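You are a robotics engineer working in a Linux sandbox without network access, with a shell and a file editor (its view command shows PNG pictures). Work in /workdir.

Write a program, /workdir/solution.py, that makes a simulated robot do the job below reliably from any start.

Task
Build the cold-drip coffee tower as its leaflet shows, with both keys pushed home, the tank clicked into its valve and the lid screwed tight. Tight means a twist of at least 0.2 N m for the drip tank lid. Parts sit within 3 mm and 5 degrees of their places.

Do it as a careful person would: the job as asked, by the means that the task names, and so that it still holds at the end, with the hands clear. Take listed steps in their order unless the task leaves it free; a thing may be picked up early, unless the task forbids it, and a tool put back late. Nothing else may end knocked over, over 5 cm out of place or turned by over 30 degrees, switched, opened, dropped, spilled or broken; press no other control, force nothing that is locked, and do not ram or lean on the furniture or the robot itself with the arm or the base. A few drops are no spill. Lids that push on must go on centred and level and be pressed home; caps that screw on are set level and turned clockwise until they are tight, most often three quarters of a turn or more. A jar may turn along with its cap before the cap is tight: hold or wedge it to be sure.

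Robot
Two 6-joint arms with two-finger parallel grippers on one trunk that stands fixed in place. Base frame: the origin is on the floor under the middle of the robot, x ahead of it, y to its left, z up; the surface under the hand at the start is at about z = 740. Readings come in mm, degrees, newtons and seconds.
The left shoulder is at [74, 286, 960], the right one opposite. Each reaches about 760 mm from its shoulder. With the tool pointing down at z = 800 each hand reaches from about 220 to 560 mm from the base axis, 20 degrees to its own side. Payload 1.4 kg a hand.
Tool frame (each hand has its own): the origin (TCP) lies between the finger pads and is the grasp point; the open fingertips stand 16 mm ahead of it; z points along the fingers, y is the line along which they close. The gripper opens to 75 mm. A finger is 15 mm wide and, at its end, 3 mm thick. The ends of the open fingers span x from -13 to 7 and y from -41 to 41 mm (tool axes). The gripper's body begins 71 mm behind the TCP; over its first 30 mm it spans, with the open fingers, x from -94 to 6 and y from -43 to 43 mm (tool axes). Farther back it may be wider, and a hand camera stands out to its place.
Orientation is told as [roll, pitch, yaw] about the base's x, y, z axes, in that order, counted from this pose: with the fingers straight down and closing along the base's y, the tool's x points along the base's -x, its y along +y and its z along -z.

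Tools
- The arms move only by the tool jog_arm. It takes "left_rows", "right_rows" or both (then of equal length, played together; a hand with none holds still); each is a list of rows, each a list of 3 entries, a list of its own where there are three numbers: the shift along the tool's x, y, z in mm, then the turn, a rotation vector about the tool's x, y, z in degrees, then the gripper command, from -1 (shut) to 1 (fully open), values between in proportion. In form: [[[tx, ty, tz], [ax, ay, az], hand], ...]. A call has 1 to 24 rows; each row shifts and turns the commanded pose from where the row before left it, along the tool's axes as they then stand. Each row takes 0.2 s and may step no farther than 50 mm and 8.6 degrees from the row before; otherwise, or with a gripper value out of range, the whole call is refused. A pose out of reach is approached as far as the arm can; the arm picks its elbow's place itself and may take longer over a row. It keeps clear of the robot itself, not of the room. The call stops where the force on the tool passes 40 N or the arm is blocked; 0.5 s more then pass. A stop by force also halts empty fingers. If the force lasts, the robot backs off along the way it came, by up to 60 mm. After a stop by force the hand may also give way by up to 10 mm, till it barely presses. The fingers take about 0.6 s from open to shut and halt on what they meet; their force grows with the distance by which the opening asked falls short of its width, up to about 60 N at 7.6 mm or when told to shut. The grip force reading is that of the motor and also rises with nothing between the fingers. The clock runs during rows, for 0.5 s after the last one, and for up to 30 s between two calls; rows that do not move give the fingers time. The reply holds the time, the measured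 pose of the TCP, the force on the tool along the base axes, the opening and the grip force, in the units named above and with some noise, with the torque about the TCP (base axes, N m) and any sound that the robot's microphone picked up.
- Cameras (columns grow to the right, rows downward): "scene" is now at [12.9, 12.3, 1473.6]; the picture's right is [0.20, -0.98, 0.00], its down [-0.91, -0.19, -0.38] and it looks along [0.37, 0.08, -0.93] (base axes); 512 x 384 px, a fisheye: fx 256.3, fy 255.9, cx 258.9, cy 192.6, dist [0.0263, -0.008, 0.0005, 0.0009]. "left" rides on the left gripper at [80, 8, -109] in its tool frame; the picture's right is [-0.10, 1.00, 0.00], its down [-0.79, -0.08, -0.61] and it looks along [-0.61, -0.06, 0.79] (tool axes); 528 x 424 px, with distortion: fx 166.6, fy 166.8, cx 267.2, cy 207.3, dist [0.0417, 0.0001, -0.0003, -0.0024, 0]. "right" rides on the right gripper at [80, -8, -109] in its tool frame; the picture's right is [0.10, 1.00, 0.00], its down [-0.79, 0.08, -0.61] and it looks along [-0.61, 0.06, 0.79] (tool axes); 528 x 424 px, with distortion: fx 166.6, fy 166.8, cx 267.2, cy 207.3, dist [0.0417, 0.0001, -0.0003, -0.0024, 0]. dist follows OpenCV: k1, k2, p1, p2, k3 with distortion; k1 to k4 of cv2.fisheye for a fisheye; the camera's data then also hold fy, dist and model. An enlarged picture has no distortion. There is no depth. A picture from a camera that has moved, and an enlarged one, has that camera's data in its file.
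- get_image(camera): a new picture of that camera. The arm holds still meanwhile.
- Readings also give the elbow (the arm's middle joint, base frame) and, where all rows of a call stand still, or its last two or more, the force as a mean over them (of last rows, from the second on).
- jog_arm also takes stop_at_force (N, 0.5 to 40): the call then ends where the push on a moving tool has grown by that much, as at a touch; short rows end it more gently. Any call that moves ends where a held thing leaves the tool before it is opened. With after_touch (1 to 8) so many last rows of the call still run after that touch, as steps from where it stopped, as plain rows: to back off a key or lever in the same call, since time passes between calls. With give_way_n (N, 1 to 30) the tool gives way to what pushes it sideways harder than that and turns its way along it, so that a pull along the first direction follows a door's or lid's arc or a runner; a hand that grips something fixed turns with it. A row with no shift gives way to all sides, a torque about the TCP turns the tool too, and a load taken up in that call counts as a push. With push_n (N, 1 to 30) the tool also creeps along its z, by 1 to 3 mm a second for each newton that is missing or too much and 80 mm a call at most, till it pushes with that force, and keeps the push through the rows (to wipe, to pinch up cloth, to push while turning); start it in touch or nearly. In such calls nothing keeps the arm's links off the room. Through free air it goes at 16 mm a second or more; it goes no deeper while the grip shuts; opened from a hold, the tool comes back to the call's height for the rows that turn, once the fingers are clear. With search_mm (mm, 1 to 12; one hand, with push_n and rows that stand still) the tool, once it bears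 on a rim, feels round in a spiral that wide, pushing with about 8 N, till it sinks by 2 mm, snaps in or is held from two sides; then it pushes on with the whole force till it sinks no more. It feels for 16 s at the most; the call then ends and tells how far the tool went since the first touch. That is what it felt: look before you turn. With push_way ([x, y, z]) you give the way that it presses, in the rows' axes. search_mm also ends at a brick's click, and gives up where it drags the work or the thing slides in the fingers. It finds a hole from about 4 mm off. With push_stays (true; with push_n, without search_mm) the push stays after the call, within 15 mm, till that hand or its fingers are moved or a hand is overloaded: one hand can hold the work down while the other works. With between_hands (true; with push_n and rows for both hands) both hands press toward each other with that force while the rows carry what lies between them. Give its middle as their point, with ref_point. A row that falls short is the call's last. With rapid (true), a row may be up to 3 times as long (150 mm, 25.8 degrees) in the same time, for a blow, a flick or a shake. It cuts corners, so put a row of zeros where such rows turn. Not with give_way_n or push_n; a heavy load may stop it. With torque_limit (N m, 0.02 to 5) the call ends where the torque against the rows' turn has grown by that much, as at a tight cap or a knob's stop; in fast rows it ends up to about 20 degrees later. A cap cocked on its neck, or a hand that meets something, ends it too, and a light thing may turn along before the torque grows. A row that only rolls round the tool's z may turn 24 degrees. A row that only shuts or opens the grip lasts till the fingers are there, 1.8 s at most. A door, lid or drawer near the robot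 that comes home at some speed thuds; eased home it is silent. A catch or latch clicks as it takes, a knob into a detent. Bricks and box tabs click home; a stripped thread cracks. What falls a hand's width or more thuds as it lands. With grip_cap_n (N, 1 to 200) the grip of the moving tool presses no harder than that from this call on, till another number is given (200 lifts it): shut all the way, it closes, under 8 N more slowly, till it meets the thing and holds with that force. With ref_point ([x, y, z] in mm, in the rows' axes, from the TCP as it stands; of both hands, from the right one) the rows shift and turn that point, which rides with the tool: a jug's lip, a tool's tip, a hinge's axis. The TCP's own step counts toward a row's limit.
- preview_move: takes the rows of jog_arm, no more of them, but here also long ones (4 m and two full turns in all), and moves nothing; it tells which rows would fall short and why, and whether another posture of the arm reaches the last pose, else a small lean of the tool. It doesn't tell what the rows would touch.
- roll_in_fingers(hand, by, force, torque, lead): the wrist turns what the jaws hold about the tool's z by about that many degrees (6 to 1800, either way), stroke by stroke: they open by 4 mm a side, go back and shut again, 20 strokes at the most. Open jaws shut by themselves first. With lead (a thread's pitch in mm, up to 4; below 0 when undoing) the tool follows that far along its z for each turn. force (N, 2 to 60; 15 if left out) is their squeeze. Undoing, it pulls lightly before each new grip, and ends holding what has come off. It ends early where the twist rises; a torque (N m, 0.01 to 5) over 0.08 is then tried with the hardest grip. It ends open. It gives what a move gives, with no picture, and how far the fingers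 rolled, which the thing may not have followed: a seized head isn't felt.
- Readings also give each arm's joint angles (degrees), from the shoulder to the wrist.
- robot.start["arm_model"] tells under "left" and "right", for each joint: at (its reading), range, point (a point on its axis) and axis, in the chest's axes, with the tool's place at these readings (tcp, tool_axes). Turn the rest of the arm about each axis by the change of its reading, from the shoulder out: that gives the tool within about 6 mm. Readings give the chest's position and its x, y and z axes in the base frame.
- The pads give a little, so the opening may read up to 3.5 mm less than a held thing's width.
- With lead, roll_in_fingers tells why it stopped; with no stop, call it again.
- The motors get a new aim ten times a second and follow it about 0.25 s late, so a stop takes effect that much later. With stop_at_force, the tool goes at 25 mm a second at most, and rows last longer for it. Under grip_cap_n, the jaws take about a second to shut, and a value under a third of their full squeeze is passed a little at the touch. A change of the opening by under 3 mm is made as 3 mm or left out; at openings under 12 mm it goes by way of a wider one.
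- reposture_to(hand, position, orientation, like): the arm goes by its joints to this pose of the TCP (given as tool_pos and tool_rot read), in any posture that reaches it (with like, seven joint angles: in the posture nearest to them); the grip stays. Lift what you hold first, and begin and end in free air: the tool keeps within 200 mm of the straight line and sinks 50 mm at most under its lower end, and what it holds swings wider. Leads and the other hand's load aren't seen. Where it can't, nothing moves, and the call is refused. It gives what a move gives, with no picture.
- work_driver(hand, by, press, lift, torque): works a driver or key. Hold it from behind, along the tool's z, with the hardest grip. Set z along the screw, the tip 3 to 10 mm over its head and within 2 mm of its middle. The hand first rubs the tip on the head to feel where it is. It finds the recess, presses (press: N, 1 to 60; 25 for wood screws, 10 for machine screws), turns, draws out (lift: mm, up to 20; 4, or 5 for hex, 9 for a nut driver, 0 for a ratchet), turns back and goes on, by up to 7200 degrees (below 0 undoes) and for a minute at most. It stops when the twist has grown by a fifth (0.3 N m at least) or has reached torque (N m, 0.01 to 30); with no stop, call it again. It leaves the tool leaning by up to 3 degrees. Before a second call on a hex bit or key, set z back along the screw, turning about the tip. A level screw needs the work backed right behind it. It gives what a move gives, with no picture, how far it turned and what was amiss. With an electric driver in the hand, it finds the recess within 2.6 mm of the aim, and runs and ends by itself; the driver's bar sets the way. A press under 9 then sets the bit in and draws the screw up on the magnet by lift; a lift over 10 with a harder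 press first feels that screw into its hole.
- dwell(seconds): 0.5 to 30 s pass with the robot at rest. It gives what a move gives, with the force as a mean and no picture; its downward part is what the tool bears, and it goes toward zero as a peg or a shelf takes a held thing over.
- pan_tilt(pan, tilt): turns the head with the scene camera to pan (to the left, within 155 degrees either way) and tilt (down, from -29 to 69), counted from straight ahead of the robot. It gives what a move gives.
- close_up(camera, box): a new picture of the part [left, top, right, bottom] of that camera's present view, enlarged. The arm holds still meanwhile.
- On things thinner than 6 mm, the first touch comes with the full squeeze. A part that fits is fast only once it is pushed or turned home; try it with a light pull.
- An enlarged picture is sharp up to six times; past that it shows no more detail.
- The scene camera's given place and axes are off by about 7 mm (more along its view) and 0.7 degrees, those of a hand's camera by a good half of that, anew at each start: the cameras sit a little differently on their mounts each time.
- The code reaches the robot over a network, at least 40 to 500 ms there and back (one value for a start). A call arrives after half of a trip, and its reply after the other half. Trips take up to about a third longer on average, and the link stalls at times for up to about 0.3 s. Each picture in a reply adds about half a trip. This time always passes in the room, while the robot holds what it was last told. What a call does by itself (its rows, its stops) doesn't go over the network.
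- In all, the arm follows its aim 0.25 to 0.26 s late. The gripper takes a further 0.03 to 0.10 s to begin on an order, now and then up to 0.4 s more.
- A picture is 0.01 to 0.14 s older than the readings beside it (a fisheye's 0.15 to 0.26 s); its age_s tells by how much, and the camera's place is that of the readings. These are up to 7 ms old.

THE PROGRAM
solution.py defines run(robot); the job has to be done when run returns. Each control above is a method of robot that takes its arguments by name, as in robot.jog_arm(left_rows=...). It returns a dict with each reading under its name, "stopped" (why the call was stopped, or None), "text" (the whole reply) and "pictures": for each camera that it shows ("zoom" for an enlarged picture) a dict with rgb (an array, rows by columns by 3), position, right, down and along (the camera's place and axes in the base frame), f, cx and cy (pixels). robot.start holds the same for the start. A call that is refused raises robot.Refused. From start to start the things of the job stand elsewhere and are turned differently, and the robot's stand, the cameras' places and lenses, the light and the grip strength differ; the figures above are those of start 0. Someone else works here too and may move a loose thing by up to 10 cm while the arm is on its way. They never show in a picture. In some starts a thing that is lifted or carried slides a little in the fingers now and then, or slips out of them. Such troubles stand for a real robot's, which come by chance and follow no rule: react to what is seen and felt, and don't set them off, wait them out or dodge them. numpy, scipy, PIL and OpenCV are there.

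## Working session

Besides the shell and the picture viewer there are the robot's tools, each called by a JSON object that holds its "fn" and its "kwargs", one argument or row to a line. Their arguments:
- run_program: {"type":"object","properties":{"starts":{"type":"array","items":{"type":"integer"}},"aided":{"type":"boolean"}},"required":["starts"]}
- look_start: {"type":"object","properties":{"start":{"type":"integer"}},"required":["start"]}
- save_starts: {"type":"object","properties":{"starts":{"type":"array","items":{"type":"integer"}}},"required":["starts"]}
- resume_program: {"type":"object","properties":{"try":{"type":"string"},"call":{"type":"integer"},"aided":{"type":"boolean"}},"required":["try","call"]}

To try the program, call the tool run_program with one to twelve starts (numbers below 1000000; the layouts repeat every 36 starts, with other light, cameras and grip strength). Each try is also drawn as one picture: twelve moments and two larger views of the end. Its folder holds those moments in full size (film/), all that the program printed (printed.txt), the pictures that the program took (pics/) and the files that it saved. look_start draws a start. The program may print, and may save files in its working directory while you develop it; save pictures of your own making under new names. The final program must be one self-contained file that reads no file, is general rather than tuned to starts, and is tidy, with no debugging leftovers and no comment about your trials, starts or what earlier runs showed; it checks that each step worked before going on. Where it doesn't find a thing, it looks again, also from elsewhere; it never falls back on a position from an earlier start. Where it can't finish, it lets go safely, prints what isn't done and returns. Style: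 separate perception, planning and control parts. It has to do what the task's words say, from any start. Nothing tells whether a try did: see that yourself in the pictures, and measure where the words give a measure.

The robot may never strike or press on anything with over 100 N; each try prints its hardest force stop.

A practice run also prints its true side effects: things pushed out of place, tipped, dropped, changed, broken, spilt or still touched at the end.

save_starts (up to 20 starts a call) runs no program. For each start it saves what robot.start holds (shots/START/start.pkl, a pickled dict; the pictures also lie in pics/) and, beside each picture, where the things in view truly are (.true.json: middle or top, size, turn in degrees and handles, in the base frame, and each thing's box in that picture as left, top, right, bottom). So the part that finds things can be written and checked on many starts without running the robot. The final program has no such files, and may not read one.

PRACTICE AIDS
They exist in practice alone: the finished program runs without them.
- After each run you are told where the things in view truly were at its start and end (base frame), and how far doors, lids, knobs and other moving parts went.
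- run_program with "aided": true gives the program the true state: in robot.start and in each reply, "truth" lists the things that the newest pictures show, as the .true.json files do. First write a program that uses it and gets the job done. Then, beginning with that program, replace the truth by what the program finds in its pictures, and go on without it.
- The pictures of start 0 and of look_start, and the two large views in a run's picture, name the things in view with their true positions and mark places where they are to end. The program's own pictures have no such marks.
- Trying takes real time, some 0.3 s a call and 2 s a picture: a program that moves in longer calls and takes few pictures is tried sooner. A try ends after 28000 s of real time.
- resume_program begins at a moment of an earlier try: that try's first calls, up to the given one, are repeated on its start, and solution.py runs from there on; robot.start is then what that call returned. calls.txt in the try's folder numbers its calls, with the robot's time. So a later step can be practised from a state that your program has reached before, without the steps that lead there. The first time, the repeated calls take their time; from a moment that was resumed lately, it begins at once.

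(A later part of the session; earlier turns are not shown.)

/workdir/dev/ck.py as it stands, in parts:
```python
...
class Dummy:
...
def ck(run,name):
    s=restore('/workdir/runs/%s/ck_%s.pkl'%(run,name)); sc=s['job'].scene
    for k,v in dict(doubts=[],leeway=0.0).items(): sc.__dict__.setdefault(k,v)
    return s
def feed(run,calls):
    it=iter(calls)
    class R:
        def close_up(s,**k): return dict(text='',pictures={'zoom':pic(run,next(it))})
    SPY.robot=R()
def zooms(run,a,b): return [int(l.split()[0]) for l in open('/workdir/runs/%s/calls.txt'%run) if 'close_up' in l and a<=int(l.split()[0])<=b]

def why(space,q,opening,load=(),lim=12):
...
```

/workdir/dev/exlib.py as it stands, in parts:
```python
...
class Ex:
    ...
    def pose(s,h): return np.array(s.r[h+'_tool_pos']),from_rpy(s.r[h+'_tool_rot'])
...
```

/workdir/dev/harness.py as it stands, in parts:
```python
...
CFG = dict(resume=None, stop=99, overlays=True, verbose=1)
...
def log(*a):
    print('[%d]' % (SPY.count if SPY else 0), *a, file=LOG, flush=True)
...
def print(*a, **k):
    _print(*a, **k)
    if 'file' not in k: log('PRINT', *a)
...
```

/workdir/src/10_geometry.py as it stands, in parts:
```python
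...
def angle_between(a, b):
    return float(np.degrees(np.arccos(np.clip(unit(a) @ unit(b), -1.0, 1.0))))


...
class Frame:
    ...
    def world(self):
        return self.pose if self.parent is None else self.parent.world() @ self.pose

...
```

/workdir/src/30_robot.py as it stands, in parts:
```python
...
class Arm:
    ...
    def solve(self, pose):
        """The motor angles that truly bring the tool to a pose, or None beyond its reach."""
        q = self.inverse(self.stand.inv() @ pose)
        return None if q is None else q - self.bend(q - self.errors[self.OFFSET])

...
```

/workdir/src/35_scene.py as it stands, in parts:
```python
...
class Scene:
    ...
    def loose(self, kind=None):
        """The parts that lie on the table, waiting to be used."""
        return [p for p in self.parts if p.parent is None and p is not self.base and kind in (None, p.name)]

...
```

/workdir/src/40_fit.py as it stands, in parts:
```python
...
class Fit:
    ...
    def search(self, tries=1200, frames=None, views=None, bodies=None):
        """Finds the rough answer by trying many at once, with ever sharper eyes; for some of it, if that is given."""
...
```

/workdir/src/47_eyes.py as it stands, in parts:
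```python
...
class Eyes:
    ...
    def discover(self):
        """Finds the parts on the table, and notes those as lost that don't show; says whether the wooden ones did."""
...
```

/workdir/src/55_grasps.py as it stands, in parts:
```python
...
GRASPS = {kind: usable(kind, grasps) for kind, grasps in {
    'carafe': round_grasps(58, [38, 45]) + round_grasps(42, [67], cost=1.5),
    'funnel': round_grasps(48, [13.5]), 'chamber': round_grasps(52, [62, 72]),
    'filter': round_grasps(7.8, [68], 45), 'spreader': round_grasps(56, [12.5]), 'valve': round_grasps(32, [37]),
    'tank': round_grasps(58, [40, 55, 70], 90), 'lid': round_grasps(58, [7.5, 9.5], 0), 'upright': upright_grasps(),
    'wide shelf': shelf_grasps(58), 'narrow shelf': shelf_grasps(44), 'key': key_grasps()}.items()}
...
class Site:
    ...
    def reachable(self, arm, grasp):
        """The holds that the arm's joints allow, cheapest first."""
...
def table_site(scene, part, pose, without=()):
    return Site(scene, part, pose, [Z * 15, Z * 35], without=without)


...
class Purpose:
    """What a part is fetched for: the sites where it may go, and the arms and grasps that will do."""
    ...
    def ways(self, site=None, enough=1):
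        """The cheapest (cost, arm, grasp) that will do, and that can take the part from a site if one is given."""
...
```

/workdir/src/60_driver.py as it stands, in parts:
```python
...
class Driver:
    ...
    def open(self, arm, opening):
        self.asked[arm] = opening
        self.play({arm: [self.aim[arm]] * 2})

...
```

```bash
cd /workdir; cat src/55_grasps.py
```

```text
# =============================================================================
# Planning: grasps
# =============================================================================

class Grasp:
    """A pose of the tool in a part's axes, the width that it closes on, and how poor a hold it gives.

    A grasp that a hand truly has is never quite the planned one; it is allowed so much less room as its slack.
    """

    def __init__(self, pose, width, cost=0.0, slack=0.0, spare=OPEN):
        self.pose, self.width, self.cost, self.slack, self.spare = pose, width, cost, slack, spare
        self.hand = np.vstack([at(shape.corners) for at, shape in hand_pieces(1, Pose(), width)])

    def opening(self, spare):
        return min(OPEN, self.width + min(spare, self.spare))


def pinch(centre, closing, approach, width, bite, cost):
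    """The grasp that has the point centre between the fingers, so far ahead of the TCP."""
    R = np.c_[np.cross(closing, approach), closing, approach]
    return Grasp(Pose(np.asarray(centre, float) - R[:, 2] * bite, R), width, cost + 0.12 * max(bite, 0))


def tip_pinch(floor, closing, down, lean, width, cost, spare=OPEN):
    """A grasp that leans about its closing axis, with the fingertips just short of the point floor."""
    grasp = pinch(floor, closing, rot(closing * lean) @ down, width, 0, cost + min(1.0, (lean / 40) ** 2))
    tips = grasp.pose(FINGERS[0].corners[FINGERS[0].corners[:, 2] > 0] * (1, 0, 1))
    deepest = tips[np.argsort(-tips @ down)[:4]].mean(0)
    grasp.spare = spare
    grasp.pose.p += floor - deepest - down * ((tips @ down).max() - deepest @ down + 0.3)
    return grasp


def round_grasps(width, heights, best_tilt=20, cost=0.0):
    tilts = [-45, -30, -15, 0, 15, 30, 45, 54, 62, 70, 80, 90, 105, 120, 135, 150, 180, -150, -135, -105, -90, -75]
    return [pinch(Z * height, Y, ry(-tilt) @ -Z, width, bite, cost + 0.3 * rank + min(2.0, (wrap(tilt - best_tilt) / 70) ** 2))
            for rank, height in enumerate(heights) for tilt in tilts for bite in (0, 5, 9)]


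def upright_grasps():
    grasps = []
    for sign, lean, height in itertools.product((1, -1), (0, 15, -15, 30, -30), (70, 100, 138, 155, 175, 200, 225)):
        cost = abs(height - 120) / 60
        grasps.append(tip_pinch(np.array([0, 6, height]), sign * X, Y, lean, 56 if height < 121 else 36, cost + 2))
        if height > 121:
            grasps.append(tip_pinch(np.array([0, 13, height]), sign * X, Y, lean, 36, cost))
    for sign, lean, height in itertools.product((1, -1), (0, 30, 45, 60), (70, 100, 150, 190)):
        grasps.append(pinch((0, 0, height), sign * Y, ry(lean) @ X, 12, 0, abs(height - 100) / 60))
    return grasps


def shelf_grasps(width):
    grasps = [tip_pinch(X * place, Y, -Z, lean, width, 1 + abs(place) / 35)
              for place in (0, 25, -25, 50, -50, 72, -72) for lean in (0, 15, -15, 30, -30, 42, -42)]
    grasps += [tip_pinch(Z - X * place, Y, -Z, -lean, width, place / 35) for place in (22, 35, 50, 65) for lean in (60, 75, 88)]
    for sign, slant in itertools.product((1, -1), (0, 20, -20, 40, -40)):
        grasps += [pinch((place, 13 - width / 2, 5), sign * Z, rz(slant) @ Y, 10, 0, abs(slant) / 60 + abs(place) / 50)
                   for place in (0, 20, -20)]
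        grasps.append(pinch((84, 0, 5), sign * Z, rz(slant) @ -X, 10, 0, 2.5))
    return grasps


def slot_grasps():
    """Grasps of a shelf with one finger in a slot and the other on the end beyond it."""
    return [tip_pinch(np.array([77.2, 0, 1.5]), sign * X, -Z, -lean, 25.5, 5, spare=8)
            for sign in (1, -1) for lean in (15, 30, 42, 52)]


def key_grasps():
    """Grasps of a key that stands as it does in its seat, and of one that has fallen over."""
    grasps = []
    for sign, lean in itertools.product((1, -1), (-30, -15, 0, 15, 30, 42, 52, 65, 80)):
        ahead = 4 * sind(lean)
        grasps.append(tip_pinch(np.array([14, -sign * ahead, 9.2]), sign * X, -Z, -lean, 14, 1.5))
        grasps.append(tip_pinch(np.array([14 + sign * ahead, 0, 5]), sign * Y, -Z, -lean, 16, 0))
    for sign, lean in itertools.product((1, -1), (-45, -30, -15, 0, 15, 30, 45)):
        grasps.append(tip_pinch(np.array([18, 0, 12]), sign * Y, X, lean, 16, 2))
        for side in (1, -1):
            grasps.append(tip_pinch(np.array([14, 5 * side, 17]), sign * X, side * Y, lean, 14, 2))
            grasps.append(tip_pinch(np.array([-14, 4 * side, 4.2]), sign * Z, side * Y, lean, 8.4, 2))
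    return grasps


def usable(kind, grasps):
    """Those grasps in which only the pads meet the part."""
    def clear(grasp):
        pieces = hand_pieces(1, grasp.pose, grasp.width + 6)
        return all(gap_between(*piece, Pose(), SHAPES[kind], 7) > needed for piece, needed in zip(pieces, (6, 0.4, 0.4)))

    return [grasp for grasp in grasps if clear(grasp)] + (slot_grasps() if kind == 'narrow shelf' else [])


GRASPS = {kind: usable(kind, grasps) for kind, grasps in {
    'carafe': round_grasps(58, [38, 45]) + round_grasps(42, [67], cost=1.5),
    'funnel': round_grasps(48, [13.5]), 'chamber': round_grasps(52, [62, 72]),
    'filter': round_grasps(7.8, [68], 45), 'spreader': round_grasps(56, [12.5]), 'valve': round_grasps(32, [37]),
    'tank': round_grasps(58, [40, 55, 70], 90), 'lid': round_grasps(58, [7.5, 9.5], 0), 'upright': upright_grasps(),
    'wide shelf': shelf_grasps(58), 'narrow shelf': shelf_grasps(44), 'key': key_grasps()}.items()}

# Grasps of the tank and of its lid that leave the hands room to turn the one on the other.
FROM_THE_SIDE = [pinch(Z * height, Y, ry(-tilt) @ -Z, 58, bite, cost) for bite in (0, 5) for height, tilt, cost in (
    (33, 85, 1.5), (33, 90, 0.3), (33, 97, 0.0), (38, 97, 0.3), (33, 105, 0.3), (38, 105, 0.3))]
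FROM_THE_TOP = [pinch(Z * 17, Y, -Z, 58, 0, 0.0)]

# The open fingers astride a key's head and its upright, just over the shank, in the axes of the key when it is home.
ASTRIDE = [tip_pinch(np.array([12, -sign * 3 * sind(lean), 11]), sign * X, -Z, -lean, 68, 0, spare=6)
           for sign in (1, -1) for lean in (-15, 0, 15, 30, 42, 52, 60, 70, 80)]


# =============================================================================
# Planning: getting a part into a hand that can use it
# =============================================================================

class Hold:
    """An arm holding a part at some pose.

    away is the direction in which the open hand comes and goes, rest the pose that the part takes when it is let go.
    """

    def __init__(self, arm, grasp, pose, cost):
        self.arm, self.grasp, self.pose, self.cost = arm, grasp, pose, cost
        self.tool, self.rest = pose @ grasp.pose, pose
        self.away, self.opening, self.seat = -self.tool.R[:, 2], grasp.opening(20), None


def tight_cost(gap):
    return max(0.0, 9 - gap) / 3


class Site:
    """A place where a part is taken or set down, and the best hold there for each arm and grasp.

    carry lists the shifts from that place through which the part must be free to go.
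    """

    STANDOFF, LEAST_GAP = 55.0, 1.5

    def __init__(self, scene, part, pose, carry=(), spares=(20, 12, 7), seat=None, without=()):
        self.scene, self.part, self.carry, self.spares, self.seat = scene, part, carry, spares, seat
        self.poses = [pose @ turn for turn in symmetries(part.name)]
        moving = scene.carried(part) + [body for arm in scene.arms for body in arm.bodies()] + list(without)
        self.spaces = {arm: Space(scene, arm, moving, enough=10.0) for arm in scene.arms}
        self.reached, self.checked = {}, {}

    def reachable(self, arm, grasp):
        """The holds that the arm's joints allow, cheapest first."""
        if (arm, grasp) not in self.reached:
            holds, doubt = [], 2.0 * self.scene.blames(self.part, arm, grasp.pose)
            for pose in self.poses:
                tool = pose @ grasp.pose
                if tool.R[2, 2] < 0.35 and tool.p[2] + (grasp.hand @ tool.R[2]).min() > TABLE - 1 - grasp.slack:
                    q = arm.solve(tool)
                    if joint_room(q) > 5.5 - grasp.slack:
                        holds.append(Hold(arm, grasp, pose, posture_cost(q) + doubt))
            self.reached[arm, grasp] = sorted(holds, key=lambda h: h.cost)
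        return self.reached[arm, grasp]

    def bound(self, arm, grasp):
        return min((hold.cost for hold in self.reachable(arm, grasp)), default=math.inf)

    def hold(self, arm, grasp):
        """The cheapest hold that is free of everything, or None."""
        if (arm, grasp) not in self.checked:
            best = None
            for hold in self.reachable(arm, grasp):
                if best is not None and best.cost <= hold.cost + 0.2:
                    break
                hold = Hold(arm, grasp, hold.pose, hold.cost)
                if self.check(hold) and (best is None or hold.cost < best.cost):
                    best = hold
            self.checked[arm, grasp] = best
        return self.checked[arm, grasp]

    def check(self, hold):
        """Whether there is room for a hold; settles its opening, its way in and its cost."""
        space, least, hold.seat = self.spaces[hold.arm], self.LEAST_GAP - hold.grasp.slack, self.seat
        gap = space.gap_along([hold.tool.shifted(shift) for shift in [0 * Z, *self.carry]], hold.grasp.width)
        if gap < least:
            return False
        options = []
        for rank, spare in enumerate(self.spares):
            opening = hold.grasp.opening(spare)
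            for away in (-hold.tool.R[:, 2], unit(Z - hold.tool.R[:, 2]), Z):
                if abs(away @ hold.tool.R[:, 1]) < 0.05 and away @ hold.tool.R[:, 2] < -0.3:
                    way = [hold.tool.shifted(away * self.STANDOFF * share) for share in (0, 1, 0.3, 0.6)]
                    room = min(gap, space.gap_along(way, opening))
                    if room >= least:
                        options.append((tight_cost(room) + 0.7 * rank, opening, away))
                        break
            if options and options[-1][0] < 0.7 * (rank + 1) + tight_cost(gap):
                break
        if options:
            cost, hold.opening, hold.away = min(options, key=lambda o: o[0])
            hold.cost += cost
        return bool(options)


def table_site(scene, part, pose, without=()):
    return Site(scene, part, pose, [Z * 15, Z * 35], without=without)


def seat_site(scene, part, seat):
    base, release = scene.base.world(), seat.back(seat.short)
    offsets = np.linspace(seat.start, seat.short, 2 + int(seat.depth / 40), endpoint=False)
    carry = [base.R @ (seat.back(offset) - release) for offset in offsets]
    return Site(scene, part, base @ seat.pose.shifted(release), carry, (12, 7, 4), seat)


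class Purpose:
    """What a part is fetched for: the sites where it may go, and the arms and grasps that will do."""

    def __init__(self, sites, arms, grasps):
        self.sites, self.arms, self.grasps = sites, arms, grasps

    def accepts(self, grasp):
        """Whether a grasp comes at the part's axis about as one of those does that will do, and at about its height."""
        return any(angle_between(g.pose.R[2], grasp.pose.R[2]) < 12 and abs(g.pose.p[2] - grasp.pose.p[2]) < 10
                   for g in self.grasps)

    def bound(self, arm, grasp):
        return min((site.bound(arm, grasp) for site in self.sites), default=0.0) + grasp.cost

    def hold(self, arm, grasp):
        """The best hold at any of the sites, or None."""
        holds = [site.hold(arm, grasp) for site in self.sites] if self.sites else [Hold(arm, grasp, Pose(), 0.0)]
        return min((h for h in holds if h is not None and arm in self.arms), key=lambda h: h.cost, default=None)

    def ways(self, site=None, enough=1):
        """The cheapest (cost, arm, grasp) that will do, and that can take the part from a site if one is given."""
        bounds = [(self.bound(arm, grasp), arm, grasp) for arm in self.arms for grasp in self.grasps]
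        bounds = [(cost + (site.bound(arm, grasp) if site else 0), arm, grasp)
                  for cost, arm, grasp in bounds if cost < math.inf]
        found = []
        for bound, arm, grasp in sorted(bounds, key=lambda b: b[0]):
            if bound == math.inf or len(found) >= enough and bound > found[enough - 1][0] - 0.2:
                break
            first = site.hold(arm, grasp) if site else Hold(arm, grasp, Pose(), 0.0)
            last = first and self.hold(arm, grasp)
            if last:
                found = sorted(found + [(first.cost + last.cost + grasp.cost, arm, grasp)], key=lambda f: f[0])
        return found[:enough]


class Meeting:
    """Finds where one arm can hold a part out for the other hand to work on.

    The holder's tool may take any of the given poses, each of which comes with a cost.
    """

    def __init__(self, scene, part, holder, poses):
        self.scene, self.part, self.holder, self.guest = scene, part, holder, scene.other(holder)
        self.moving = scene.carried(part) + [body for arm in scene.arms for body in arm.bodies()]
        self.offers = []
        for cost, tool in poses:
            q = holder.solve(tool)
            if joint_room(q) > 8 and q[1] > -15:
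                self.offers.append((cost + posture_cost(q) + (tool.p[2] - 820) / 120, q, tool))

    def hands_gap(self, grasp, spare, poses, opening):
        """The gap between the holder's hand, opened by spare, and the guest's at these poses (in the part's axes)."""
        gap = 10.0
        for pose, own in itertools.product(poses, hand_pieces(self.holder.side, grasp.pose, grasp.opening(spare))):
            for piece in hand_pieces(self.guest.side, pose, opening) if gap > 0 else ():
                gap = gap_between(*own, *piece, gap)
        return gap

    def arrange(self, grasp, poses, opening):
        """The best (cost, holder's angles) at which the guest can go through these poses, or None."""
        options, in_tool = [], grasp.pose.inv()
        for cost, q, tool in self.offers:
            pose = tool @ in_tool
            for step in poses:
                angles = self.guest.solve(pose @ step) if cost < math.inf else None
                cost = cost + posture_cost(angles) / len(poses) if joint_room(angles) > 5 else math.inf
            if cost < math.inf:
                options.append((cost, q, pose))
        alone = Space(self.scene, self.holder, self.moving, enough=21.0)
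        load = [(in_tool @ self.part.world().inv() @ p.world(), p.shape) for p in self.scene.carried(self.part)]
        for cost, q, pose in sorted(options, key=lambda o: o[0])[:60]:
            leaving = [backed(pose @ grasp.pose, Site.STANDOFF)]
            if alone.gap(q, grasp.width, load) > 20 and alone.gap_along(leaving, grasp.opening(12)) > 12:
                beside = Space(self.scene, self.guest, self.moving, arm_pieces(self.holder, q, 0)[3:], 16.0)
                if beside.gap_along([pose @ step for step in poses], opening) > 15:
                    return cost, q
        return None


def offering_poses(arm):
    """(cost, pose of the tool) at random, in which a hand can offer something to the other."""
    draws = np.random.default_rng(1).uniform((-180, -110, -110, 300, -200, 820), (180, 5, 50, 520, 200, 1020), (2500, 6))
    return [(0.0, Pose(place, tool_axes(0, pitch, yaw * arm.side) @ rz(roll))) for roll, pitch, yaw, *place in draws]


class Planner:
    """Plans how a part gets into a hand that can use it: straight off the table, by a handover or by a stopover.

    Holders, below, are lists of (cost, arm, grasp).
    """

    def __init__(self, scene, part, purpose):
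        self.scene, self.part, self.purpose = scene, part, purpose
        self.changes = (self.handover, self.stopover)[::1 if COLOURS[part.name] == 'wood' else -1]
        self.changes += (self.turnover,) * (part.name == 'key')

    def pick(self):
        """The best hold with which to take the part off the table."""
        if not self.purpose.ways():
            raise Trouble('no hand can bring the %s to its place' % self.part.name)
        site = table_site(self.scene, self.part, self.part.world())
        for _, arm, grasp in self.purpose.ways(site):
            return site.hold(arm, grasp)
        return self.any_pick(site)

    def any_pick(self, site=None):
        """A hold with which to take the part off the table on its way to a better one."""
        site = site or table_site(self.scene, self.part, self.part.world())
        holders = Purpose([], [a for a in self.scene.arms if a.held is None], GRASPS[self.part.name]).ways(site, 30)
        if not holders and self.scene.leeway < 12:
            self.scene.leeway += 4
            return self.any_pick()
        if not holders:
            self.scene.doubt(self.part)
            raise Trouble('the %s is out of reach' % self.part.name)
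        for change in self.changes:
            found = change(holders)
            if found:
                return site.hold(*found[0][1:])
        return site.hold(*holders[0][1:])

    def handover(self, holders):
        """The holder, its angles for the handover and the taker's grasp, or None."""
        options = []
        for taker in self.purpose.arms:
            givers = [holder for holder in holders if holder[1] is not taker]
            if taker.held is not None or not givers:
                continue
            meeting = Meeting(self.scene, self.part, givers[0][1], offering_poses(givers[0][1]))
            for cost, _, wanted in Purpose(self.purpose.sites, [taker], self.purpose.grasps).ways(enough=12):
                for turn in symmetries(self.part.name)[::3 if self.part.shape.round else 1]:
                    take = Grasp(turn @ wanted.pose, wanted.width, wanted.cost, spare=wanted.spare)
                    options += [(cost + giver[0], meeting, giver, take) for giver in givers]
        best, tried = None, 0
        for cost, meeting, giver, take in sorted(options, key=lambda o: o[0])[:1500]:
            if tried > 40 or best and (tried > 12 or cost + 3 > best[0]):
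                break
            grasp, opening = giver[2], take.opening(20)
            poses = [backed(take.pose, distance) for distance in (0, Site.STANDOFF, 25)]
            leaving = [grasp.pose @ backed(grasp.pose, d).inv() @ take.pose for d in (25, Site.STANDOFF)]
            gap = meeting.hands_gap(grasp, 12, poses + leaving, opening)
            if gap > 5:
                tried += 1
                found = meeting.arrange(grasp, poses[:2], opening)
                if found and (best is None or cost + tight_cost(gap) + found[0] < best[0]):
                    best = (cost + tight_cost(gap) + found[0], giver, found[1], take)
        return best and best[1:]

    def stopover(self, holders, onward=True, rest=None, tilt=None):
        """The holder and its hold for setting the part down where it can be taken for its purpose, or None."""
        ways = self.purpose.ways(enough=16) if onward else []
        best, tried = None, 0
        for cost, pose in self.bare_places(RESTS[self.part.name][0] if rest is None else rest)[:150]:
            if tried > (6 if best else 25):
                break
            site = drop = table_site(self.scene, self.part, pose)
            if tilt is not None:
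                middle = pose(self.part.shape.middle)
                drop = table_site(self.scene, self.part, resting(self.part.shape, pose.R @ tilt, *middle[:2]))
            hopes = [[h for h in group if at.reachable(*h[1:])] for at, group in ((site, ways), (drop, holders))]
            if hopes[1] and (hopes[0] or not onward):
                tried += 1
                take = next((h for h in hopes[0] if site.hold(*h[1:])), None)
                put = next((h for h in hopes[1] if drop.hold(*h[1:])), None) if take or not onward else None
                if put:
                    cost += sum(h[0] + at.hold(*h[1:]).cost for at, h in ((site, take), (drop, put)) if h)
                    if best is None or cost < best[0]:
                        best = (cost, put, drop.hold(*put[1:]))
                        best[2].rest = best[2].rest if tilt is None else pose
        return best and best[1:]

    def turnover(self, holders):
        """Like a stopover, with the part let go aslant so that it rights itself, or else laid on one of its sides."""
        tilts = [turn(angle) for turn in (rx, ry) for angle in (20, -20)]
        ways = [(True, STANDING, tilt) for tilt in tilts] + [(True, rx(90), None), (True, rx(-90), None)]
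        ways += [(False, STANDING, tilt) for tilt in [None] + tilts]
        return next(filter(None, (self.stopover(holders, *way) for way in ways)), None)

    def anywhere(self, holders):
        """Like a stopover, but if need be with no thought of what comes next, and with the part any way up."""
        found = self.stopover(holders)
        for rest in RESTS[self.part.name]:
            found = found or self.stopover(holders, False, rest)
        return found

    def bare_places(self, rest):
        """(cost, pose) for the part on bare table before the robot, the roomier first."""
        part, places = self.part, []
        others = [(p.world(), p.shape) for p in self.scene.parts if p not in self.scene.carried(part)]
        turns = range(0, 180, 15) if 'shelf' in part.name else range(0, 360, 45)
        turns = [0] if part.shape.round and abs(rest[2, 2]) > 0.99 else turns
        for x, y, yaw in itertools.product(range(230, 620, 30), range(-330, 331, 30), turns):
            pose = resting(part.shape, rz(yaw) @ rest, x, y)
            points = pose(part.shape.cloud[::4])
            room = self.scene.clutter.free_table(points)
            for at, shape in others:
                if room > 9 and norm(at(shape.middle) - points.mean(0)) < shape.radius + part.shape.radius + 60:
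                    room = min(room, shape.distance(at.local(points)).min())
            if room > 9:
                places.append((max(0.0, 60 - room) / 15 + 15 / room + math.hypot(x - 330, y) / 150, pose))
        return sorted(places, key=lambda p: p[0])


def in_the_way(scene, part):
    """The loose parts that have to be moved before a free hand can take this one."""
    any_use = Purpose([], [arm for arm in scene.arms if arm.held is None], GRASPS[part.name])
    nearest = sorted((p for p in scene.loose() if p is not part), key=lambda p: norm(p.pose.p - part.pose.p))[:4]
    for others in itertools.chain(*[itertools.combinations(nearest, count) for count in range(3)]):
        if any_use.ways(table_site(scene, part, part.pose, others)):
            return others
    return ()


def shut_in(scene, steps):
    """The loose parts that no hand could take once the tower stands as high as it will when their turn comes."""
    loose, found = {part: part.pose for part in scene.loose()}, []
    waiting = list(loose)
    for seats in steps:
        parts = [part for part in waiting if part.name == seats[0].kind]
        for part in parts + [part for part in waiting if part.name == 'lid' and seats[0].kind == 'tank']:
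            if not Purpose([], scene.arms, GRASPS[part.name]).ways(table_site(scene, part, part.pose)):
                found.append(part)
        for part, seat in zip(parts, [seat for seat in seats if seat.part is None]):
            part.pose = scene.base.world() @ seat.pose
    for part, pose in loose.items():
        part.pose = pose
    return found


def screwing_place(scene, tank, grasp):
    """Where the hands can meet to screw the lid on.

    It gives the angles of the arm that holds the tank, the pose of the other hand on the lid at the start of a stroke
    (in the tank's axes), and the angle of a stroke.
    """
    own, options = Grasp(tank.pose.inv(), 58), []
    draws = np.random.default_rng(3).uniform((-180, 0, -180, 230, -330, 790), (180, 45, 180, 520, 330, 960), (12000, 6))
    meeting = Meeting(scene, tank, scene.holder(tank), [
        (2 * (lean / 30) ** 2, Pose(place, rz(toward) @ ry(lean) @ rz(spin)) @ own.pose) for toward, lean, spin, *place in draws])
    ring = [lid_seat().pose @ Pose(R=rz(-angle)) @ grasp.pose for angle in range(0, 360, 20)]
    gaps = [meeting.hands_gap(own, 0, [pose], OPEN) for pose in ring]
    for count in (6, 4):
        for first in range(0, len(ring), 2):
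            stroke = np.arange(first, first + count) % len(ring)
            gap = min(gaps[k] for k in stroke)
            poses = [ring[k] for k in stroke[[0, count // 2, -1]]] + [backed(ring[first], Site.STANDOFF)]
            found = gap > 3 and meeting.arrange(own, poses, OPEN)
            if found:
                options.append((found[0] + tight_cost(gap) - count / 2, found[1], ring[first], 20.0 * (count - 1)))
    if not options:
        raise Trouble('the hands cannot meet to screw the lid on')
    return min(options, key=lambda o: o[0])[1:]
```

```bash
cd /workdir; cat src/35_scene.py; cat src/70_hands.py; grep -n "tank" runs/027_start25/log.txt | head -20 | cut -c1-200
```

```text
# =============================================================================
# Models: the tower and the scene
# =============================================================================

class Seat:
    """A place in the tower, in the base's axes, for a kind of part; hosts are the kinds of part that it goes into.

    The part goes in along way, passes rims at so many mm before its place, and is let go at short before it.
    """

    def __init__(self, kind, hosts, place, rims, turn=0.0, way=-Z, short=0.0):
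        self.kind, self.hosts, self.pose = kind, hosts, Pose(place, rz(turn))
        self.rims, self.depth, self.way, self.short = rims, rims[0], way, short
        self.part, self.fast = None, False

    @property
    def start(self):
        """The offset from which a part begins its way in."""
        return self.depth + (8 if self.kind == 'key' else 20)

    def back(self, offset):
        """The shift out of the seat by an offset. A key is first lowered onto the shelf, clear of its end."""
        return -self.way * offset + Z * (self.kind == 'key') * np.clip(2 * (offset - self.depth - 3), 0, 10)


def tower_seats():
    """The seats, step by step as the leaflet shows them; those of one step may be filled in any order."""
    return [[Seat('carafe', ['base'], 16 * Z, [8])],
            [Seat('funnel', ['carafe'], 80 * Z, [8])],
            [Seat('upright', ['base'], (side * SLOT_X, 0, 5.5), [18.5], 90) for side in (1, -1)],
            [Seat('wide shelf', ['upright'], 127.2 * Z, [154.3, 120.3])],
            [Seat('chamber', ['wide shelf'], 117.2 * Z, [20])],
            [Seat('filter', ['chamber', 'upright'], 140.2 * Z, [57], short=5)],
            [Seat('spreader', ['chamber', 'filter', 'upright'], 190.2 * Z, [24], short=4)],
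            [Seat('narrow shelf', ['upright'], 247.5 * Z, [34])],
            [Seat('key', ['upright', 'narrow shelf'], (side * (SLOT_X - 1), 0, 258.3), [28], 90 - 90 * side, -side * X, 10)
             for side in (1, -1)],
            [Seat('valve', ['narrow shelf'], 231.5 * Z, [26], short=3)],
            [Seat('tank', ['valve', 'narrow shelf'], 261.5 * Z, [14])]]


def lid_seat():
    """The lid's place in the tank's axes, where it lies before it is turned."""
    return Seat('lid', ['tank'], 91 * Z, [5])


def symmetries(kind):
    """The turns that leave a part as it was."""
    step = 15 if SHAPES[kind].round else 360 if kind == 'key' else 180
    return [Pose(R=rz(a)) for a in range(0, 360, step)]


class Scene:
    """What is known of the robot and the things before it."""

    def __init__(self):
        self.left, self.right = self.arms = [Arm('left'), Arm('right')]
        self.parts, self.lost, self.base, self.clutter = [], [], None, None
        self.doubts, self.leeway = [], 0.0
        self.mishaps = []

    def other(self, arm):
        return self.right if arm is self.left else self.left

    def bodies(self):
        """The arms and the parts whose places are known; the tower is taken to be still about where it was."""
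        gone = set(self.lost) - {self.base}
        return [p for p in self.parts if gone.isdisjoint(p.chain())] + self.left.bodies() + self.right.bodies()

    def loose(self, kind=None):
        """The parts that lie on the table, waiting to be used."""
        return [p for p in self.parts if p.parent is None and p is not self.base and kind in (None, p.name)]

    def holder(self, frame):
        """The arm that carries a frame, or None."""
        return next((arm for arm in self.arms if arm.tool in frame.chain()), None)

    def carried(self, frame):
        """The parts that move with a frame."""
        return [p for p in self.parts if frame in p.chain()]

    def lose(self, part):
        """Notes that a part is no longer where it was believed to be."""
        part.attach(None)
        if part not in self.lost:
            self.lost.append(part)

    def doubt(self, part):
        """Notes that what was taken for a part may have been something else."""
        self.doubts.append((part.name, part.world()(part.shape.middle)))
        self.lose(part)

    def blame(self, part, arm, tool):
        """Notes that something went wrong while an arm had its tool so, in a part's axes."""
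        self.mishaps.append((part, arm, tool))

    def blames(self, part, arm, tool):
        """How often that has happened with the tool about so."""
        return sum(p is part and a is arm and angle_between(t.R[2], tool.R[2]) < 12 and norm(t.p - tool.p) < 12
                   for p, a, t in self.mishaps)


class Trouble(Exception):
    """A step didn't work out."""


# =============================================================================
# Control: handling parts
# =============================================================================

SQUEEZE = {'wood': 60, 'glass': 45, 'black': 35, 'steel': 30, 'red': 30, 'pale': 40, 'brass': 30}


class Hands:
    """Takes parts, passes them on and sets them down."""

    def __init__(self, scene, eyes, driver):
        self.scene, self.eyes, self.driver = scene, eyes, driver

    @staticmethod
    def grasp_of(arm):
        """The grasp that a hand truly has."""
        return Grasp(arm.held.pose.inv(), arm.opening + 1.2, slack=3.5, spare=arm.spare)

    def fetch(self, part, purpose):
        """Gets a part into a hand that can use it, and gives the hold for its purpose."""
        planned = None
        for _ in range(8):
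            planner, arm = Planner(self.scene, part, purpose), self.scene.holder(part)
            if arm is None:
                self.make_room(part)
                planned = planner.pick()
                self.pick(part, planned)
                continue
            grasp = self.grasp_of(arm)
            hold = purpose.hold(arm, grasp) if purpose.accepts(grasp) else None
            if hold:
                return hold
            if planned and purpose.hold(planned.arm, planned.grasp):
                self.scene.blame(part, planned.arm, planned.grasp.pose)
            self.change_hold(part, planner, [(0.0, arm, grasp)])
        raise Trouble('the %s could not be got hold of rightly' % part.name)

    def bring_near(self, part, purpose):
        """Moves a part across the table till a hand can take it straight from there for its purpose."""
        for _ in range(3):
            arm = self.scene.holder(part)
            if arm is None and purpose.ways(table_site(self.scene, part, part.world())):
                return
            self.shift(part, purpose)
        raise Trouble('the %s could not be brought within reach' % part.name)

    def shift(self, part, purpose):
        """Moves a part to a bare place before the robot, and if it can be, to one that suits its purpose."""
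        planner = Planner(self.scene, part, purpose)
        if self.scene.holder(part) is None:
            self.make_room(part)
            planner.changes = [planner.stopover]
            self.pick(part, planner.any_pick())
        arm = self.scene.holder(part)
        found = planner.anywhere([(0.0, arm, self.grasp_of(arm))])
        if not found:
            raise Trouble('there is no room to set the %s down' % part.name)
        self.set_down(part, found[1])

    def make_room(self, part):
        """Sets aside whatever keeps the hands from a part."""
        for other in in_the_way(self.scene, part):
            planner = Planner(self.scene, other, Purpose([], [], []))
            self.pick(other, planner.any_pick())
            self.empty(self.scene.holder(other))

    def empty(self, arm):
        """Sets down what a hand holds."""
        self.forget_if_empty(arm)
        if arm.held:
            self.shift(arm.held, Purpose([], [], []))

    def change_hold(self, part, planner, holders):
        for change in planner.changes:
            found = change(holders)
            if found and change == planner.handover:
                return self.hand_over(part, holders[0][1], *found[1:])
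            if found:
                return self.set_down(part, found[1])
        return self.shift(part, planner.purpose)

    def pick(self, part, hold):
        arm, driver = hold.arm, self.driver
        driver.park(self.scene.other(arm))
        part.put(hold.pose)
        driver.travel_to(arm, hold.tool.shifted(hold.away * Site.STANDOFF), hold.opening)
        if not self.eyes.sight(arm, part):
            self.scene.doubt(part)
            raise Trouble('the %s is not where it was' % part.name)
        self.close_in(arm, part, hold.grasp, hold.away)
        driver.glide(arm, arm.tool.pose.shifted(Z * 35), pace=7.0)
        self.confirm(arm)

    def close_in(self, arm, part, grasp, away):
        """Brings an open hand that is before a part into a grasp, and shuts it."""
        driver, tool = self.driver, part.world() @ grasp.pose
        arrived = driver.glide(arm, tool.shifted(away * 35), tool, pace=8.0)
        if arrived and driver.settle(arm, tool, Z * 10, within=1.3, rounds=5) < 6:
            driver.shut(arm, SQUEEZE[COLOURS[part.name]])
        if not -4.5 < arm.opening - grasp.width < 2:
            self.scene.blame(part, arm, grasp.pose)
            driver.open(arm, grasp.opening(12))
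            driver.glide(arm, tool.shifted(away * Site.STANDOFF))
            raise Trouble('the fingers missed the %s' % part.name)
        off = arm.tool.pose.local(tool.p) * (1, 0, 1)
        arm.held, arm.spare = part, grasp.spare
        part.parent, part.pose = arm.grip, Pose(off) @ grasp.pose.inv()

    def forget_if_empty(self, arm):
        """Notes a part as lost if the fingers that held it have shut."""
        if arm.held and self.driver.reply['stopped']:
            self.driver.shut(arm, SQUEEZE[COLOURS[arm.held.name]])
        if arm.held and arm.opening < 3:
            part, arm.held = arm.held, None
            self.scene.lose(part)
            return part
        return None

    def check_held(self, arm):
        part = self.forget_if_empty(arm)
        if part:
            raise Trouble('the %s slipped out' % part.name)

    def confirm(self, arm):
        """Makes sure that a hand still has its part, and finds how it lies in the fingers."""
        self.check_held(arm)
        if self.eyes.check_grip(arm) < 0.55:
            self.eyes.check_grip(arm, loosely=3.0)

    def let_go(self, arm, opening, away, parent=None):
        part, arm.held = arm.held, None
        part.attach(parent)
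        self.driver.open(arm, opening)
        self.driver.glide(arm, arm.tool.pose.shifted(away * Site.STANDOFF), pace=8.0)

    def set_down(self, part, hold):
        arm, driver = hold.arm, self.driver
        driver.travel_to(arm, hold.tool.shifted(Z * 35))
        self.confirm(arm)
        tool = hold.pose @ part.pose.inv()
        driver.glide(arm, tool.shifted(Z * 4), pace=6.0)
        driver.lean({arm: driver.aim_for(arm, tool.shifted(-Z), -2.5 * Z)}, 5)
        driver.relax(arm, carrying=False)
        self.let_go(arm, hold.opening, hold.away)
        part.put(hold.rest.shifted((part.world().p - hold.pose.p) * (1, 1, 0)))

    def hand_over(self, part, giver, angles, take):
        taker, driver = self.scene.other(giver), self.driver
        driver.park(taker)
        driver.travel(giver, angles)
        self.confirm(giver)
        driver.travel_to(taker, backed(part.world() @ take.pose, Site.STANDOFF), take.opening(20))
        self.eyes.gauge(giver, [], part.world()(take.pose.p), 75, taker)
        opening = self.grasp_of(giver).opening(12)
        self.close_in(taker, part, take, -(part.world() @ take.pose).R[:, 2])
        giver.held = None
        driver.open(giver, opening)
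        driver.glide(giver, backed(giver.tool.pose, Site.STANDOFF))
        self.confirm(taker)
        driver.park(giver)

    def squeeze_home(self, seat):
        """Shuts a hand on a key's head and its upright, so that the tower feels nothing of the push."""
        key, driver, base = seat.part, self.driver, self.scene.base
        purpose = Purpose([Site(self.scene, key, base.world() @ seat.pose)], self.scene.arms, ASTRIDE)
        ways = purpose.ways()
        if not ways:
            raise Trouble('no hand reaches the key')
        hold = purpose.hold(*ways[0][1:])
        arm, hosts = hold.arm, [part for part in self.scene.carried(base) if part.name in seat.hosts]
        driver.park(self.scene.other(arm))
        driver.travel_to(arm, hold.tool.shifted(hold.away * 40), hold.opening)
        self.eyes.inspect([arm], key, hosts, hold.pose.p, 60)
        driver.glide(arm, hold.tool, pace=6.0)
        driver.settle(arm, hold.tool, Z * 10, within=0.8, rounds=5)
        if (arm.tool.pose(Z * 10) - hold.tool(Z * 10)) @ hold.away < 4:
            driver.shut(arm, 45)
        squeezed = arm.opening
        driver.open(arm, hold.opening)
        driver.glide(arm, hold.tool.shifted(hold.away * Site.STANDOFF))
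        if squeezed < 20:
            seat.part = None
            self.scene.lose(key)
        if not 20 <= squeezed < 26.5:
            self.scene.blame(key, arm, hold.grasp.pose)
            raise Trouble('the key is not home')
        key.pose, seat.fast = seat.pose, True
122:[137]  shift tank Purpose TROUBLE the tank is out of reach
123:[137] PRINT fetching what the tower would shut in: the tank is out of reach
131:[149]  shift tank Purpose TROUBLE the tank is out of reach
132:[149] PRINT fetching what the tower would shut in: the tank is out of reach
140:[161]  shift tank Purpose TROUBLE the tank is out of reach
141:[161] PRINT fetching what the tower would shut in: the tank is out of reach
149:[173]  shift tank Purpose TROUBLE the tank is out of reach
150:[173] PRINT fetching what the tower would shut in: the tank is out of reach
158:[185]  shift tank Purpose TROUBLE the tank is out of reach
159:[185] PRINT fetching what the tower would shut in: the tank is out of reach
167:[197]  shift tank Purpose TROUBLE the tank is out of reach
168:[197] PRINT fetching what the tower would shut in: the tank is out of reach
169:[197] PRINT Not done: fetching what the tower would shut in; seating the upright; seating the upright; seating the wide shelf; seating the chamber; seating the filter; seating the spreader; seatin
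```

```bash
cd /workdir; export OMP_NUM_THREADS=1; cat > /tmp/t7.py <<'E'
exec(open('/workdir/dev/ck.py').read())
import re
CFG['overlays']=False
run='027_start25'
n=int(re.search(r'\[(\d+)\] discover',open('/workdir/runs/%s/log.txt'%run).read()).group(1))
job=ck(run,'01')['job']; sc=job.scene
zs=zooms(run,0,n)[:8]; feed(run,zs); job.eyes.level_head=lambda:None; job.eyes.lay_down=lambda p,h:None
job.eyes.discover()
for p in sc.parts: print(p.name,p.world()(p.shape.middle).round())
tank=sc.loose('tank')[0]
for wo in ([],[p for p in sc.loose() if p is not tank and p.name in('carafe','funnel')],[p for p in sc.loose() if p is not tank]):
  for lw in (0,4,8,12,16,24):
    sc.leeway=lw
    w=Purpose([],sc.arms,GRASPS['tank']).ways(table_site(sc,tank,tank.pose,wo),5)
    print(len(wo),lw,[(round(c,1),a.name,g.pose.p.round(),round(angle_between(g.pose.R[:,2],-Z))) for c,a,g in w][:2])
    if w: break
sc.leeway=12
site=table_site(sc,tank,tank.pose,[p for p in sc.loose() if p is not tank])
k=0
for a in sc.arms:
  for g in GRASPS['tank']:
    for h in site.reachable(a,g)[:2]:
      k+=1
      if k<25: print(a.name,g.pose.p.round(),round(angle_between(g.pose.R[:,2],-Z)),h.tool.R[:,2].round(2),why(site.spaces[a],a.solve(h.tool),58))
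print(k)
E
timeout 200 python3 /tmp/t7.py 2>&1 | cut -c1-220; grep -n "class Clutter" -A75 src/45_find.py
```

```text
base [351.  -5. 752.]
upright [350. 266. 749.]
upright [349. 177. 750.]
wide shelf [336. 359. 751.]
narrow shelf [541.  27. 745.]
spreader [ 340. -457.  749.]
valve [ 287. -145.  760.]
lid [ 226. -414.  753.]
funnel [ 368. -261.  750.]
filter [ 572. -275.  777.]
tank [ 570. -406.  761.]
carafe [ 388. -176.  777.]
chamber [ 485. -507.  778.]
key [237.  31. 749.]
key [ 500. -116.  749.]
0 0 []
0 4 []
0 8 []
0 12 []
0 16 []
0 24 [(np.float64(5.6), 'right', array([-5.,  0., 70.]), 90), (np.float64(5.7), 'right', array([-5.,  0., 54.]), 105)]
2 0 []
2 4 []
2 8 []
2 12 []
2 16 []
2 24 [(np.float64(5.6), 'right', array([-5.,  0., 70.]), 90), (np.float64(5.7), 'right', array([-5.,  0., 54.]), 105)]
13 0 []
13 4 []
13 8 []
13 12 []
13 16 []
13 24 [(np.float64(5.6), 'right', array([-5.,  0., 70.]), 90), (np.float64(5.7), 'right', array([-5.,  0., 71.]), 80)]
right [ 0.  0. 40.] 45 [-0.1 -0.7 -0.7] ['palm-clutter -1.0', 'f1-clutter -1.0', 'f2-clutter -1.0', 'wrist-clutter -1.0']
right [ 4.  0. 44.] 45 [ 0.1 -0.7 -0.7] ['palm-clutter 9.3', 'f1-clutter -1.0', 'f2-clutter -1.0', 'wrist-clutter 5.9']
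right [ 4.  0. 44.] 45 [-0.1 -0.7 -0.7] ['palm-clutter -1.0', 'f1-clutter -1.0', 'f2-clutter -1.0', 'wrist-clutter -1.0']
right [ 6.  0. 46.] 45 [ 0.1 -0.7 -0.7] ['palm-clutter 9.3', 'f1-clutter -1.0', 'f2-clutter -1.0', 'wrist-clutter 5.9']
right [ 6.  0. 46.] 45 [-0.1 -0.7 -0.7] ['palm-clutter -1.0', 'f1-clutter -1.0', 'f2-clutter -1.0', 'wrist-clutter -1.0']
right [ 4.  0. 48.] 30 [ 0.1 -0.9 -0.5] ['palm-clutter 4.2', 'f1-clutter -1.0', 'f2-clutter -1.0', 'wrist-clutter -1.0']
right [ 0.  0. 40.] 54 [-0.1 -0.6 -0.8] ['palm-clutter -1.0', 'f1-clutter -1.0', 'f2-clutter -1.0', 'wrist-clutter -1.0']
right [-4.  0. 43.] 54 [ 0.2 -0.6 -0.8] ['palm-clutter -1.0', 'f1-clutter -1.0', 'f2-clutter -1.0', 'wrist-clutter -1.0']
right [-4.  0. 43.] 54 [-0.1 -0.6 -0.8] ['palm-clutter -1.0', 'f1-clutter -1.0', 'f2-clutter -1.0', 'wrist-clutter -1.0']
right [-7.  0. 45.] 54 [ 0.2 -0.6 -0.8] ['palm-clutter -1.0', 'f1-clutter -1.0', 'f2-clutter -1.0', 'wrist-clutter -1.0']
right [-7.  0. 45.] 54 [-0.1 -0.6 -0.8] ['palm-clutter -1.0', 'f1-clutter -1.0', 'f2-clutter -1.0', 'wrist-clutter -1.0']
right [ 0.  0. 40.] 62 [-0.  -0.5 -0.9] ['palm-clutter -1.0', 'f1-clutter -1.0', 'f2-clutter -1.0', 'wrist-clutter -1.0']
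right [-4.  0. 42.] 62 [ 0.2 -0.5 -0.9] ['palm-clutter -1.0', 'f1-clutter -1.0', 'f2-clutter -1.0', 'wrist-clutter -1.0']
right [-4.  0. 42.] 62 [-0.  -0.5 -0.9] ['palm-clutter -1.0', 'f1-clutter -1.0', 'f2-clutter -1.0', 'wrist-clutter -1.0']
right [-8.  0. 44.] 62 [ 0.2 -0.5 -0.9] ['palm-clutter -1.0', 'f1-clutter -1.0', 'f2-clutter -1.0', 'wrist-clutter -1.0']
right [-8.  0. 44.] 62 [-0.  -0.5 -0.9] ['palm-clutter -1.0', 'f1-clutter -1.0', 'f2-clutter -1.0', 'wrist-clutter -1.0']
right [ 0.  0. 40.] 70 [-0.  -0.3 -0.9] ['palm-clutter -1.0', 'f1-clutter -1.0', 'f2-clutter -1.0', 'wrist-clutter -1.0']
right [-5.  0. 42.] 70 [ 0.2 -0.4 -0.9] ['palm-clutter 2.4', 'f1-clutter -1.0', 'f2-clutter -1.0', 'wrist-clutter 4.2']
right [-5.  0. 42.] 70 [-0.  -0.3 -0.9] ['palm-clutter -1.0', 'f1-clutter -1.0', 'f2-clutter -1.0', 'wrist-clutter -1.0']
right [-8.  0. 43.] 70 [ 0.2 -0.4 -0.9] ['palm-clutter 3.3', 'f1-clutter -1.0', 'f2-clutter -1.0', 'wrist-clutter 4.2']
right [-8.  0. 43.] 70 [-0.  -0.3 -0.9] ['palm-clutter -1.0', 'f1-clutter -1.0', 'f2-clutter -1.0', 'wrist-clutter -1.0']
right [ 0.  0. 40.] 80 [-0.  -0.2 -1. ] ['palm-clutter -1.0', 'f1-clutter -1.0', 'f2-clutter -1.0', 'wrist-clutter -1.0']
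right [-5.  0. 41.] 80 [ 0.2 -0.2 -0.9] ['palm-clutter 7.6', 'f1-clutter -1.0', 'f2-clutter -1.0', 'wrist-clutter 11.0']
right [-5.  0. 41.] 80 [-0.  -0.2 -1. ] ['palm-clutter -1.0', 'f1-clutter -1.0', 'f2-clutter -1.0', 'wrist-clutter -1.0']
141
171:class Clutter:
172-    """Whatever else is on the table, as areas that are taken up to some height.
173-
174-    A big patch may be the picture of something that stands up, so the farther into it, the higher it counts.
175-    """
176-
177-    BATTEN, LOW, MIDDLING, HIGH, TALL = 8.0, 20.0, 80.0, 185.0, 300.0
178-
179-    def __init__(self, table_map, parts):
180-        masks, ahead = table_map.masks, table_map.spots[..., 0]
181-        explained = np.any([table_map.silhouette(p) for p in parts], axis=0)
182-        rack = grown(np.any([table_map.silhouette(p) for p in parts if p.name in RACKED], axis=0), 71)
183-        unknown = table_map.covered & ~masks['blue'] & ~masks['black'] & (ahead > ahead[table_map.table].min() + 25)
184-        battens = opened(unknown & rack & ~grown(explained, 5), 3)
185-        unknown = opened(unknown & ~rack & ~grown(explained, 11), 7)
186-        coloured = opened(closed(unknown & (masks['wood'] | masks['red'] | masks['brass']), 9), 21)
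187-        big = table_map.foreign & grown(table_map.table, 3)
188-        bulky = closed(coloured | big, 31) & grown(table_map.table, 3)
189-        high = bulky & np.roll(bulky, -round(140 / TableMap.SCALE), axis=0) & (ahead > 380)
190-        tall = big & (ahead > 640)
191-        tall |= unknown & (cv2.dilate(np.uint8(tall), np.ones((1, 241))) > 0)
192-        self.layers = [(height, depths(~mask) - depths(mask)) for height, mask in (
193-            (self.BATTEN, battens), (self.LOW, unknown), (self.MIDDLING, coloured | big), (self.HIGH, high),
194-            (self.TALL, tall))]
195-        self.off_table = depths(table_map.table)
196-
197-    def cells(self, points):
198-        rows, columns = self.off_table.shape
199-        return (np.clip((TableMap.FAR - points[:, 0]) / TableMap.SCALE, 0, rows - 1).astype(int),
200-                np.clip((TableMap.LEFT - points[:, 1]) / TableMap.SCALE, 0, columns - 1).astype(int))
201-
202-    def gap(self, points, leeway=0.0):
203-        """The least gap at these points; the outlines of higher things count as that much smaller than they look."""
204-        cells, heights = self.cells(points), points[:, 2] - TABLE
205-        return min(np.maximum(np.maximum(away[cells] + leeway * (1 if height > self.LOW else 0.3), 0) - 1,
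206-                              heights - height).min() for height, away in self.layers)
207-
208-    def free_table(self, points):
209-        """How much bare table there is round the spots under these points."""
210-        cells = self.cells(points)
211-        return min(away[cells].min() for away in [self.off_table] + [away for _, away in self.layers])
```

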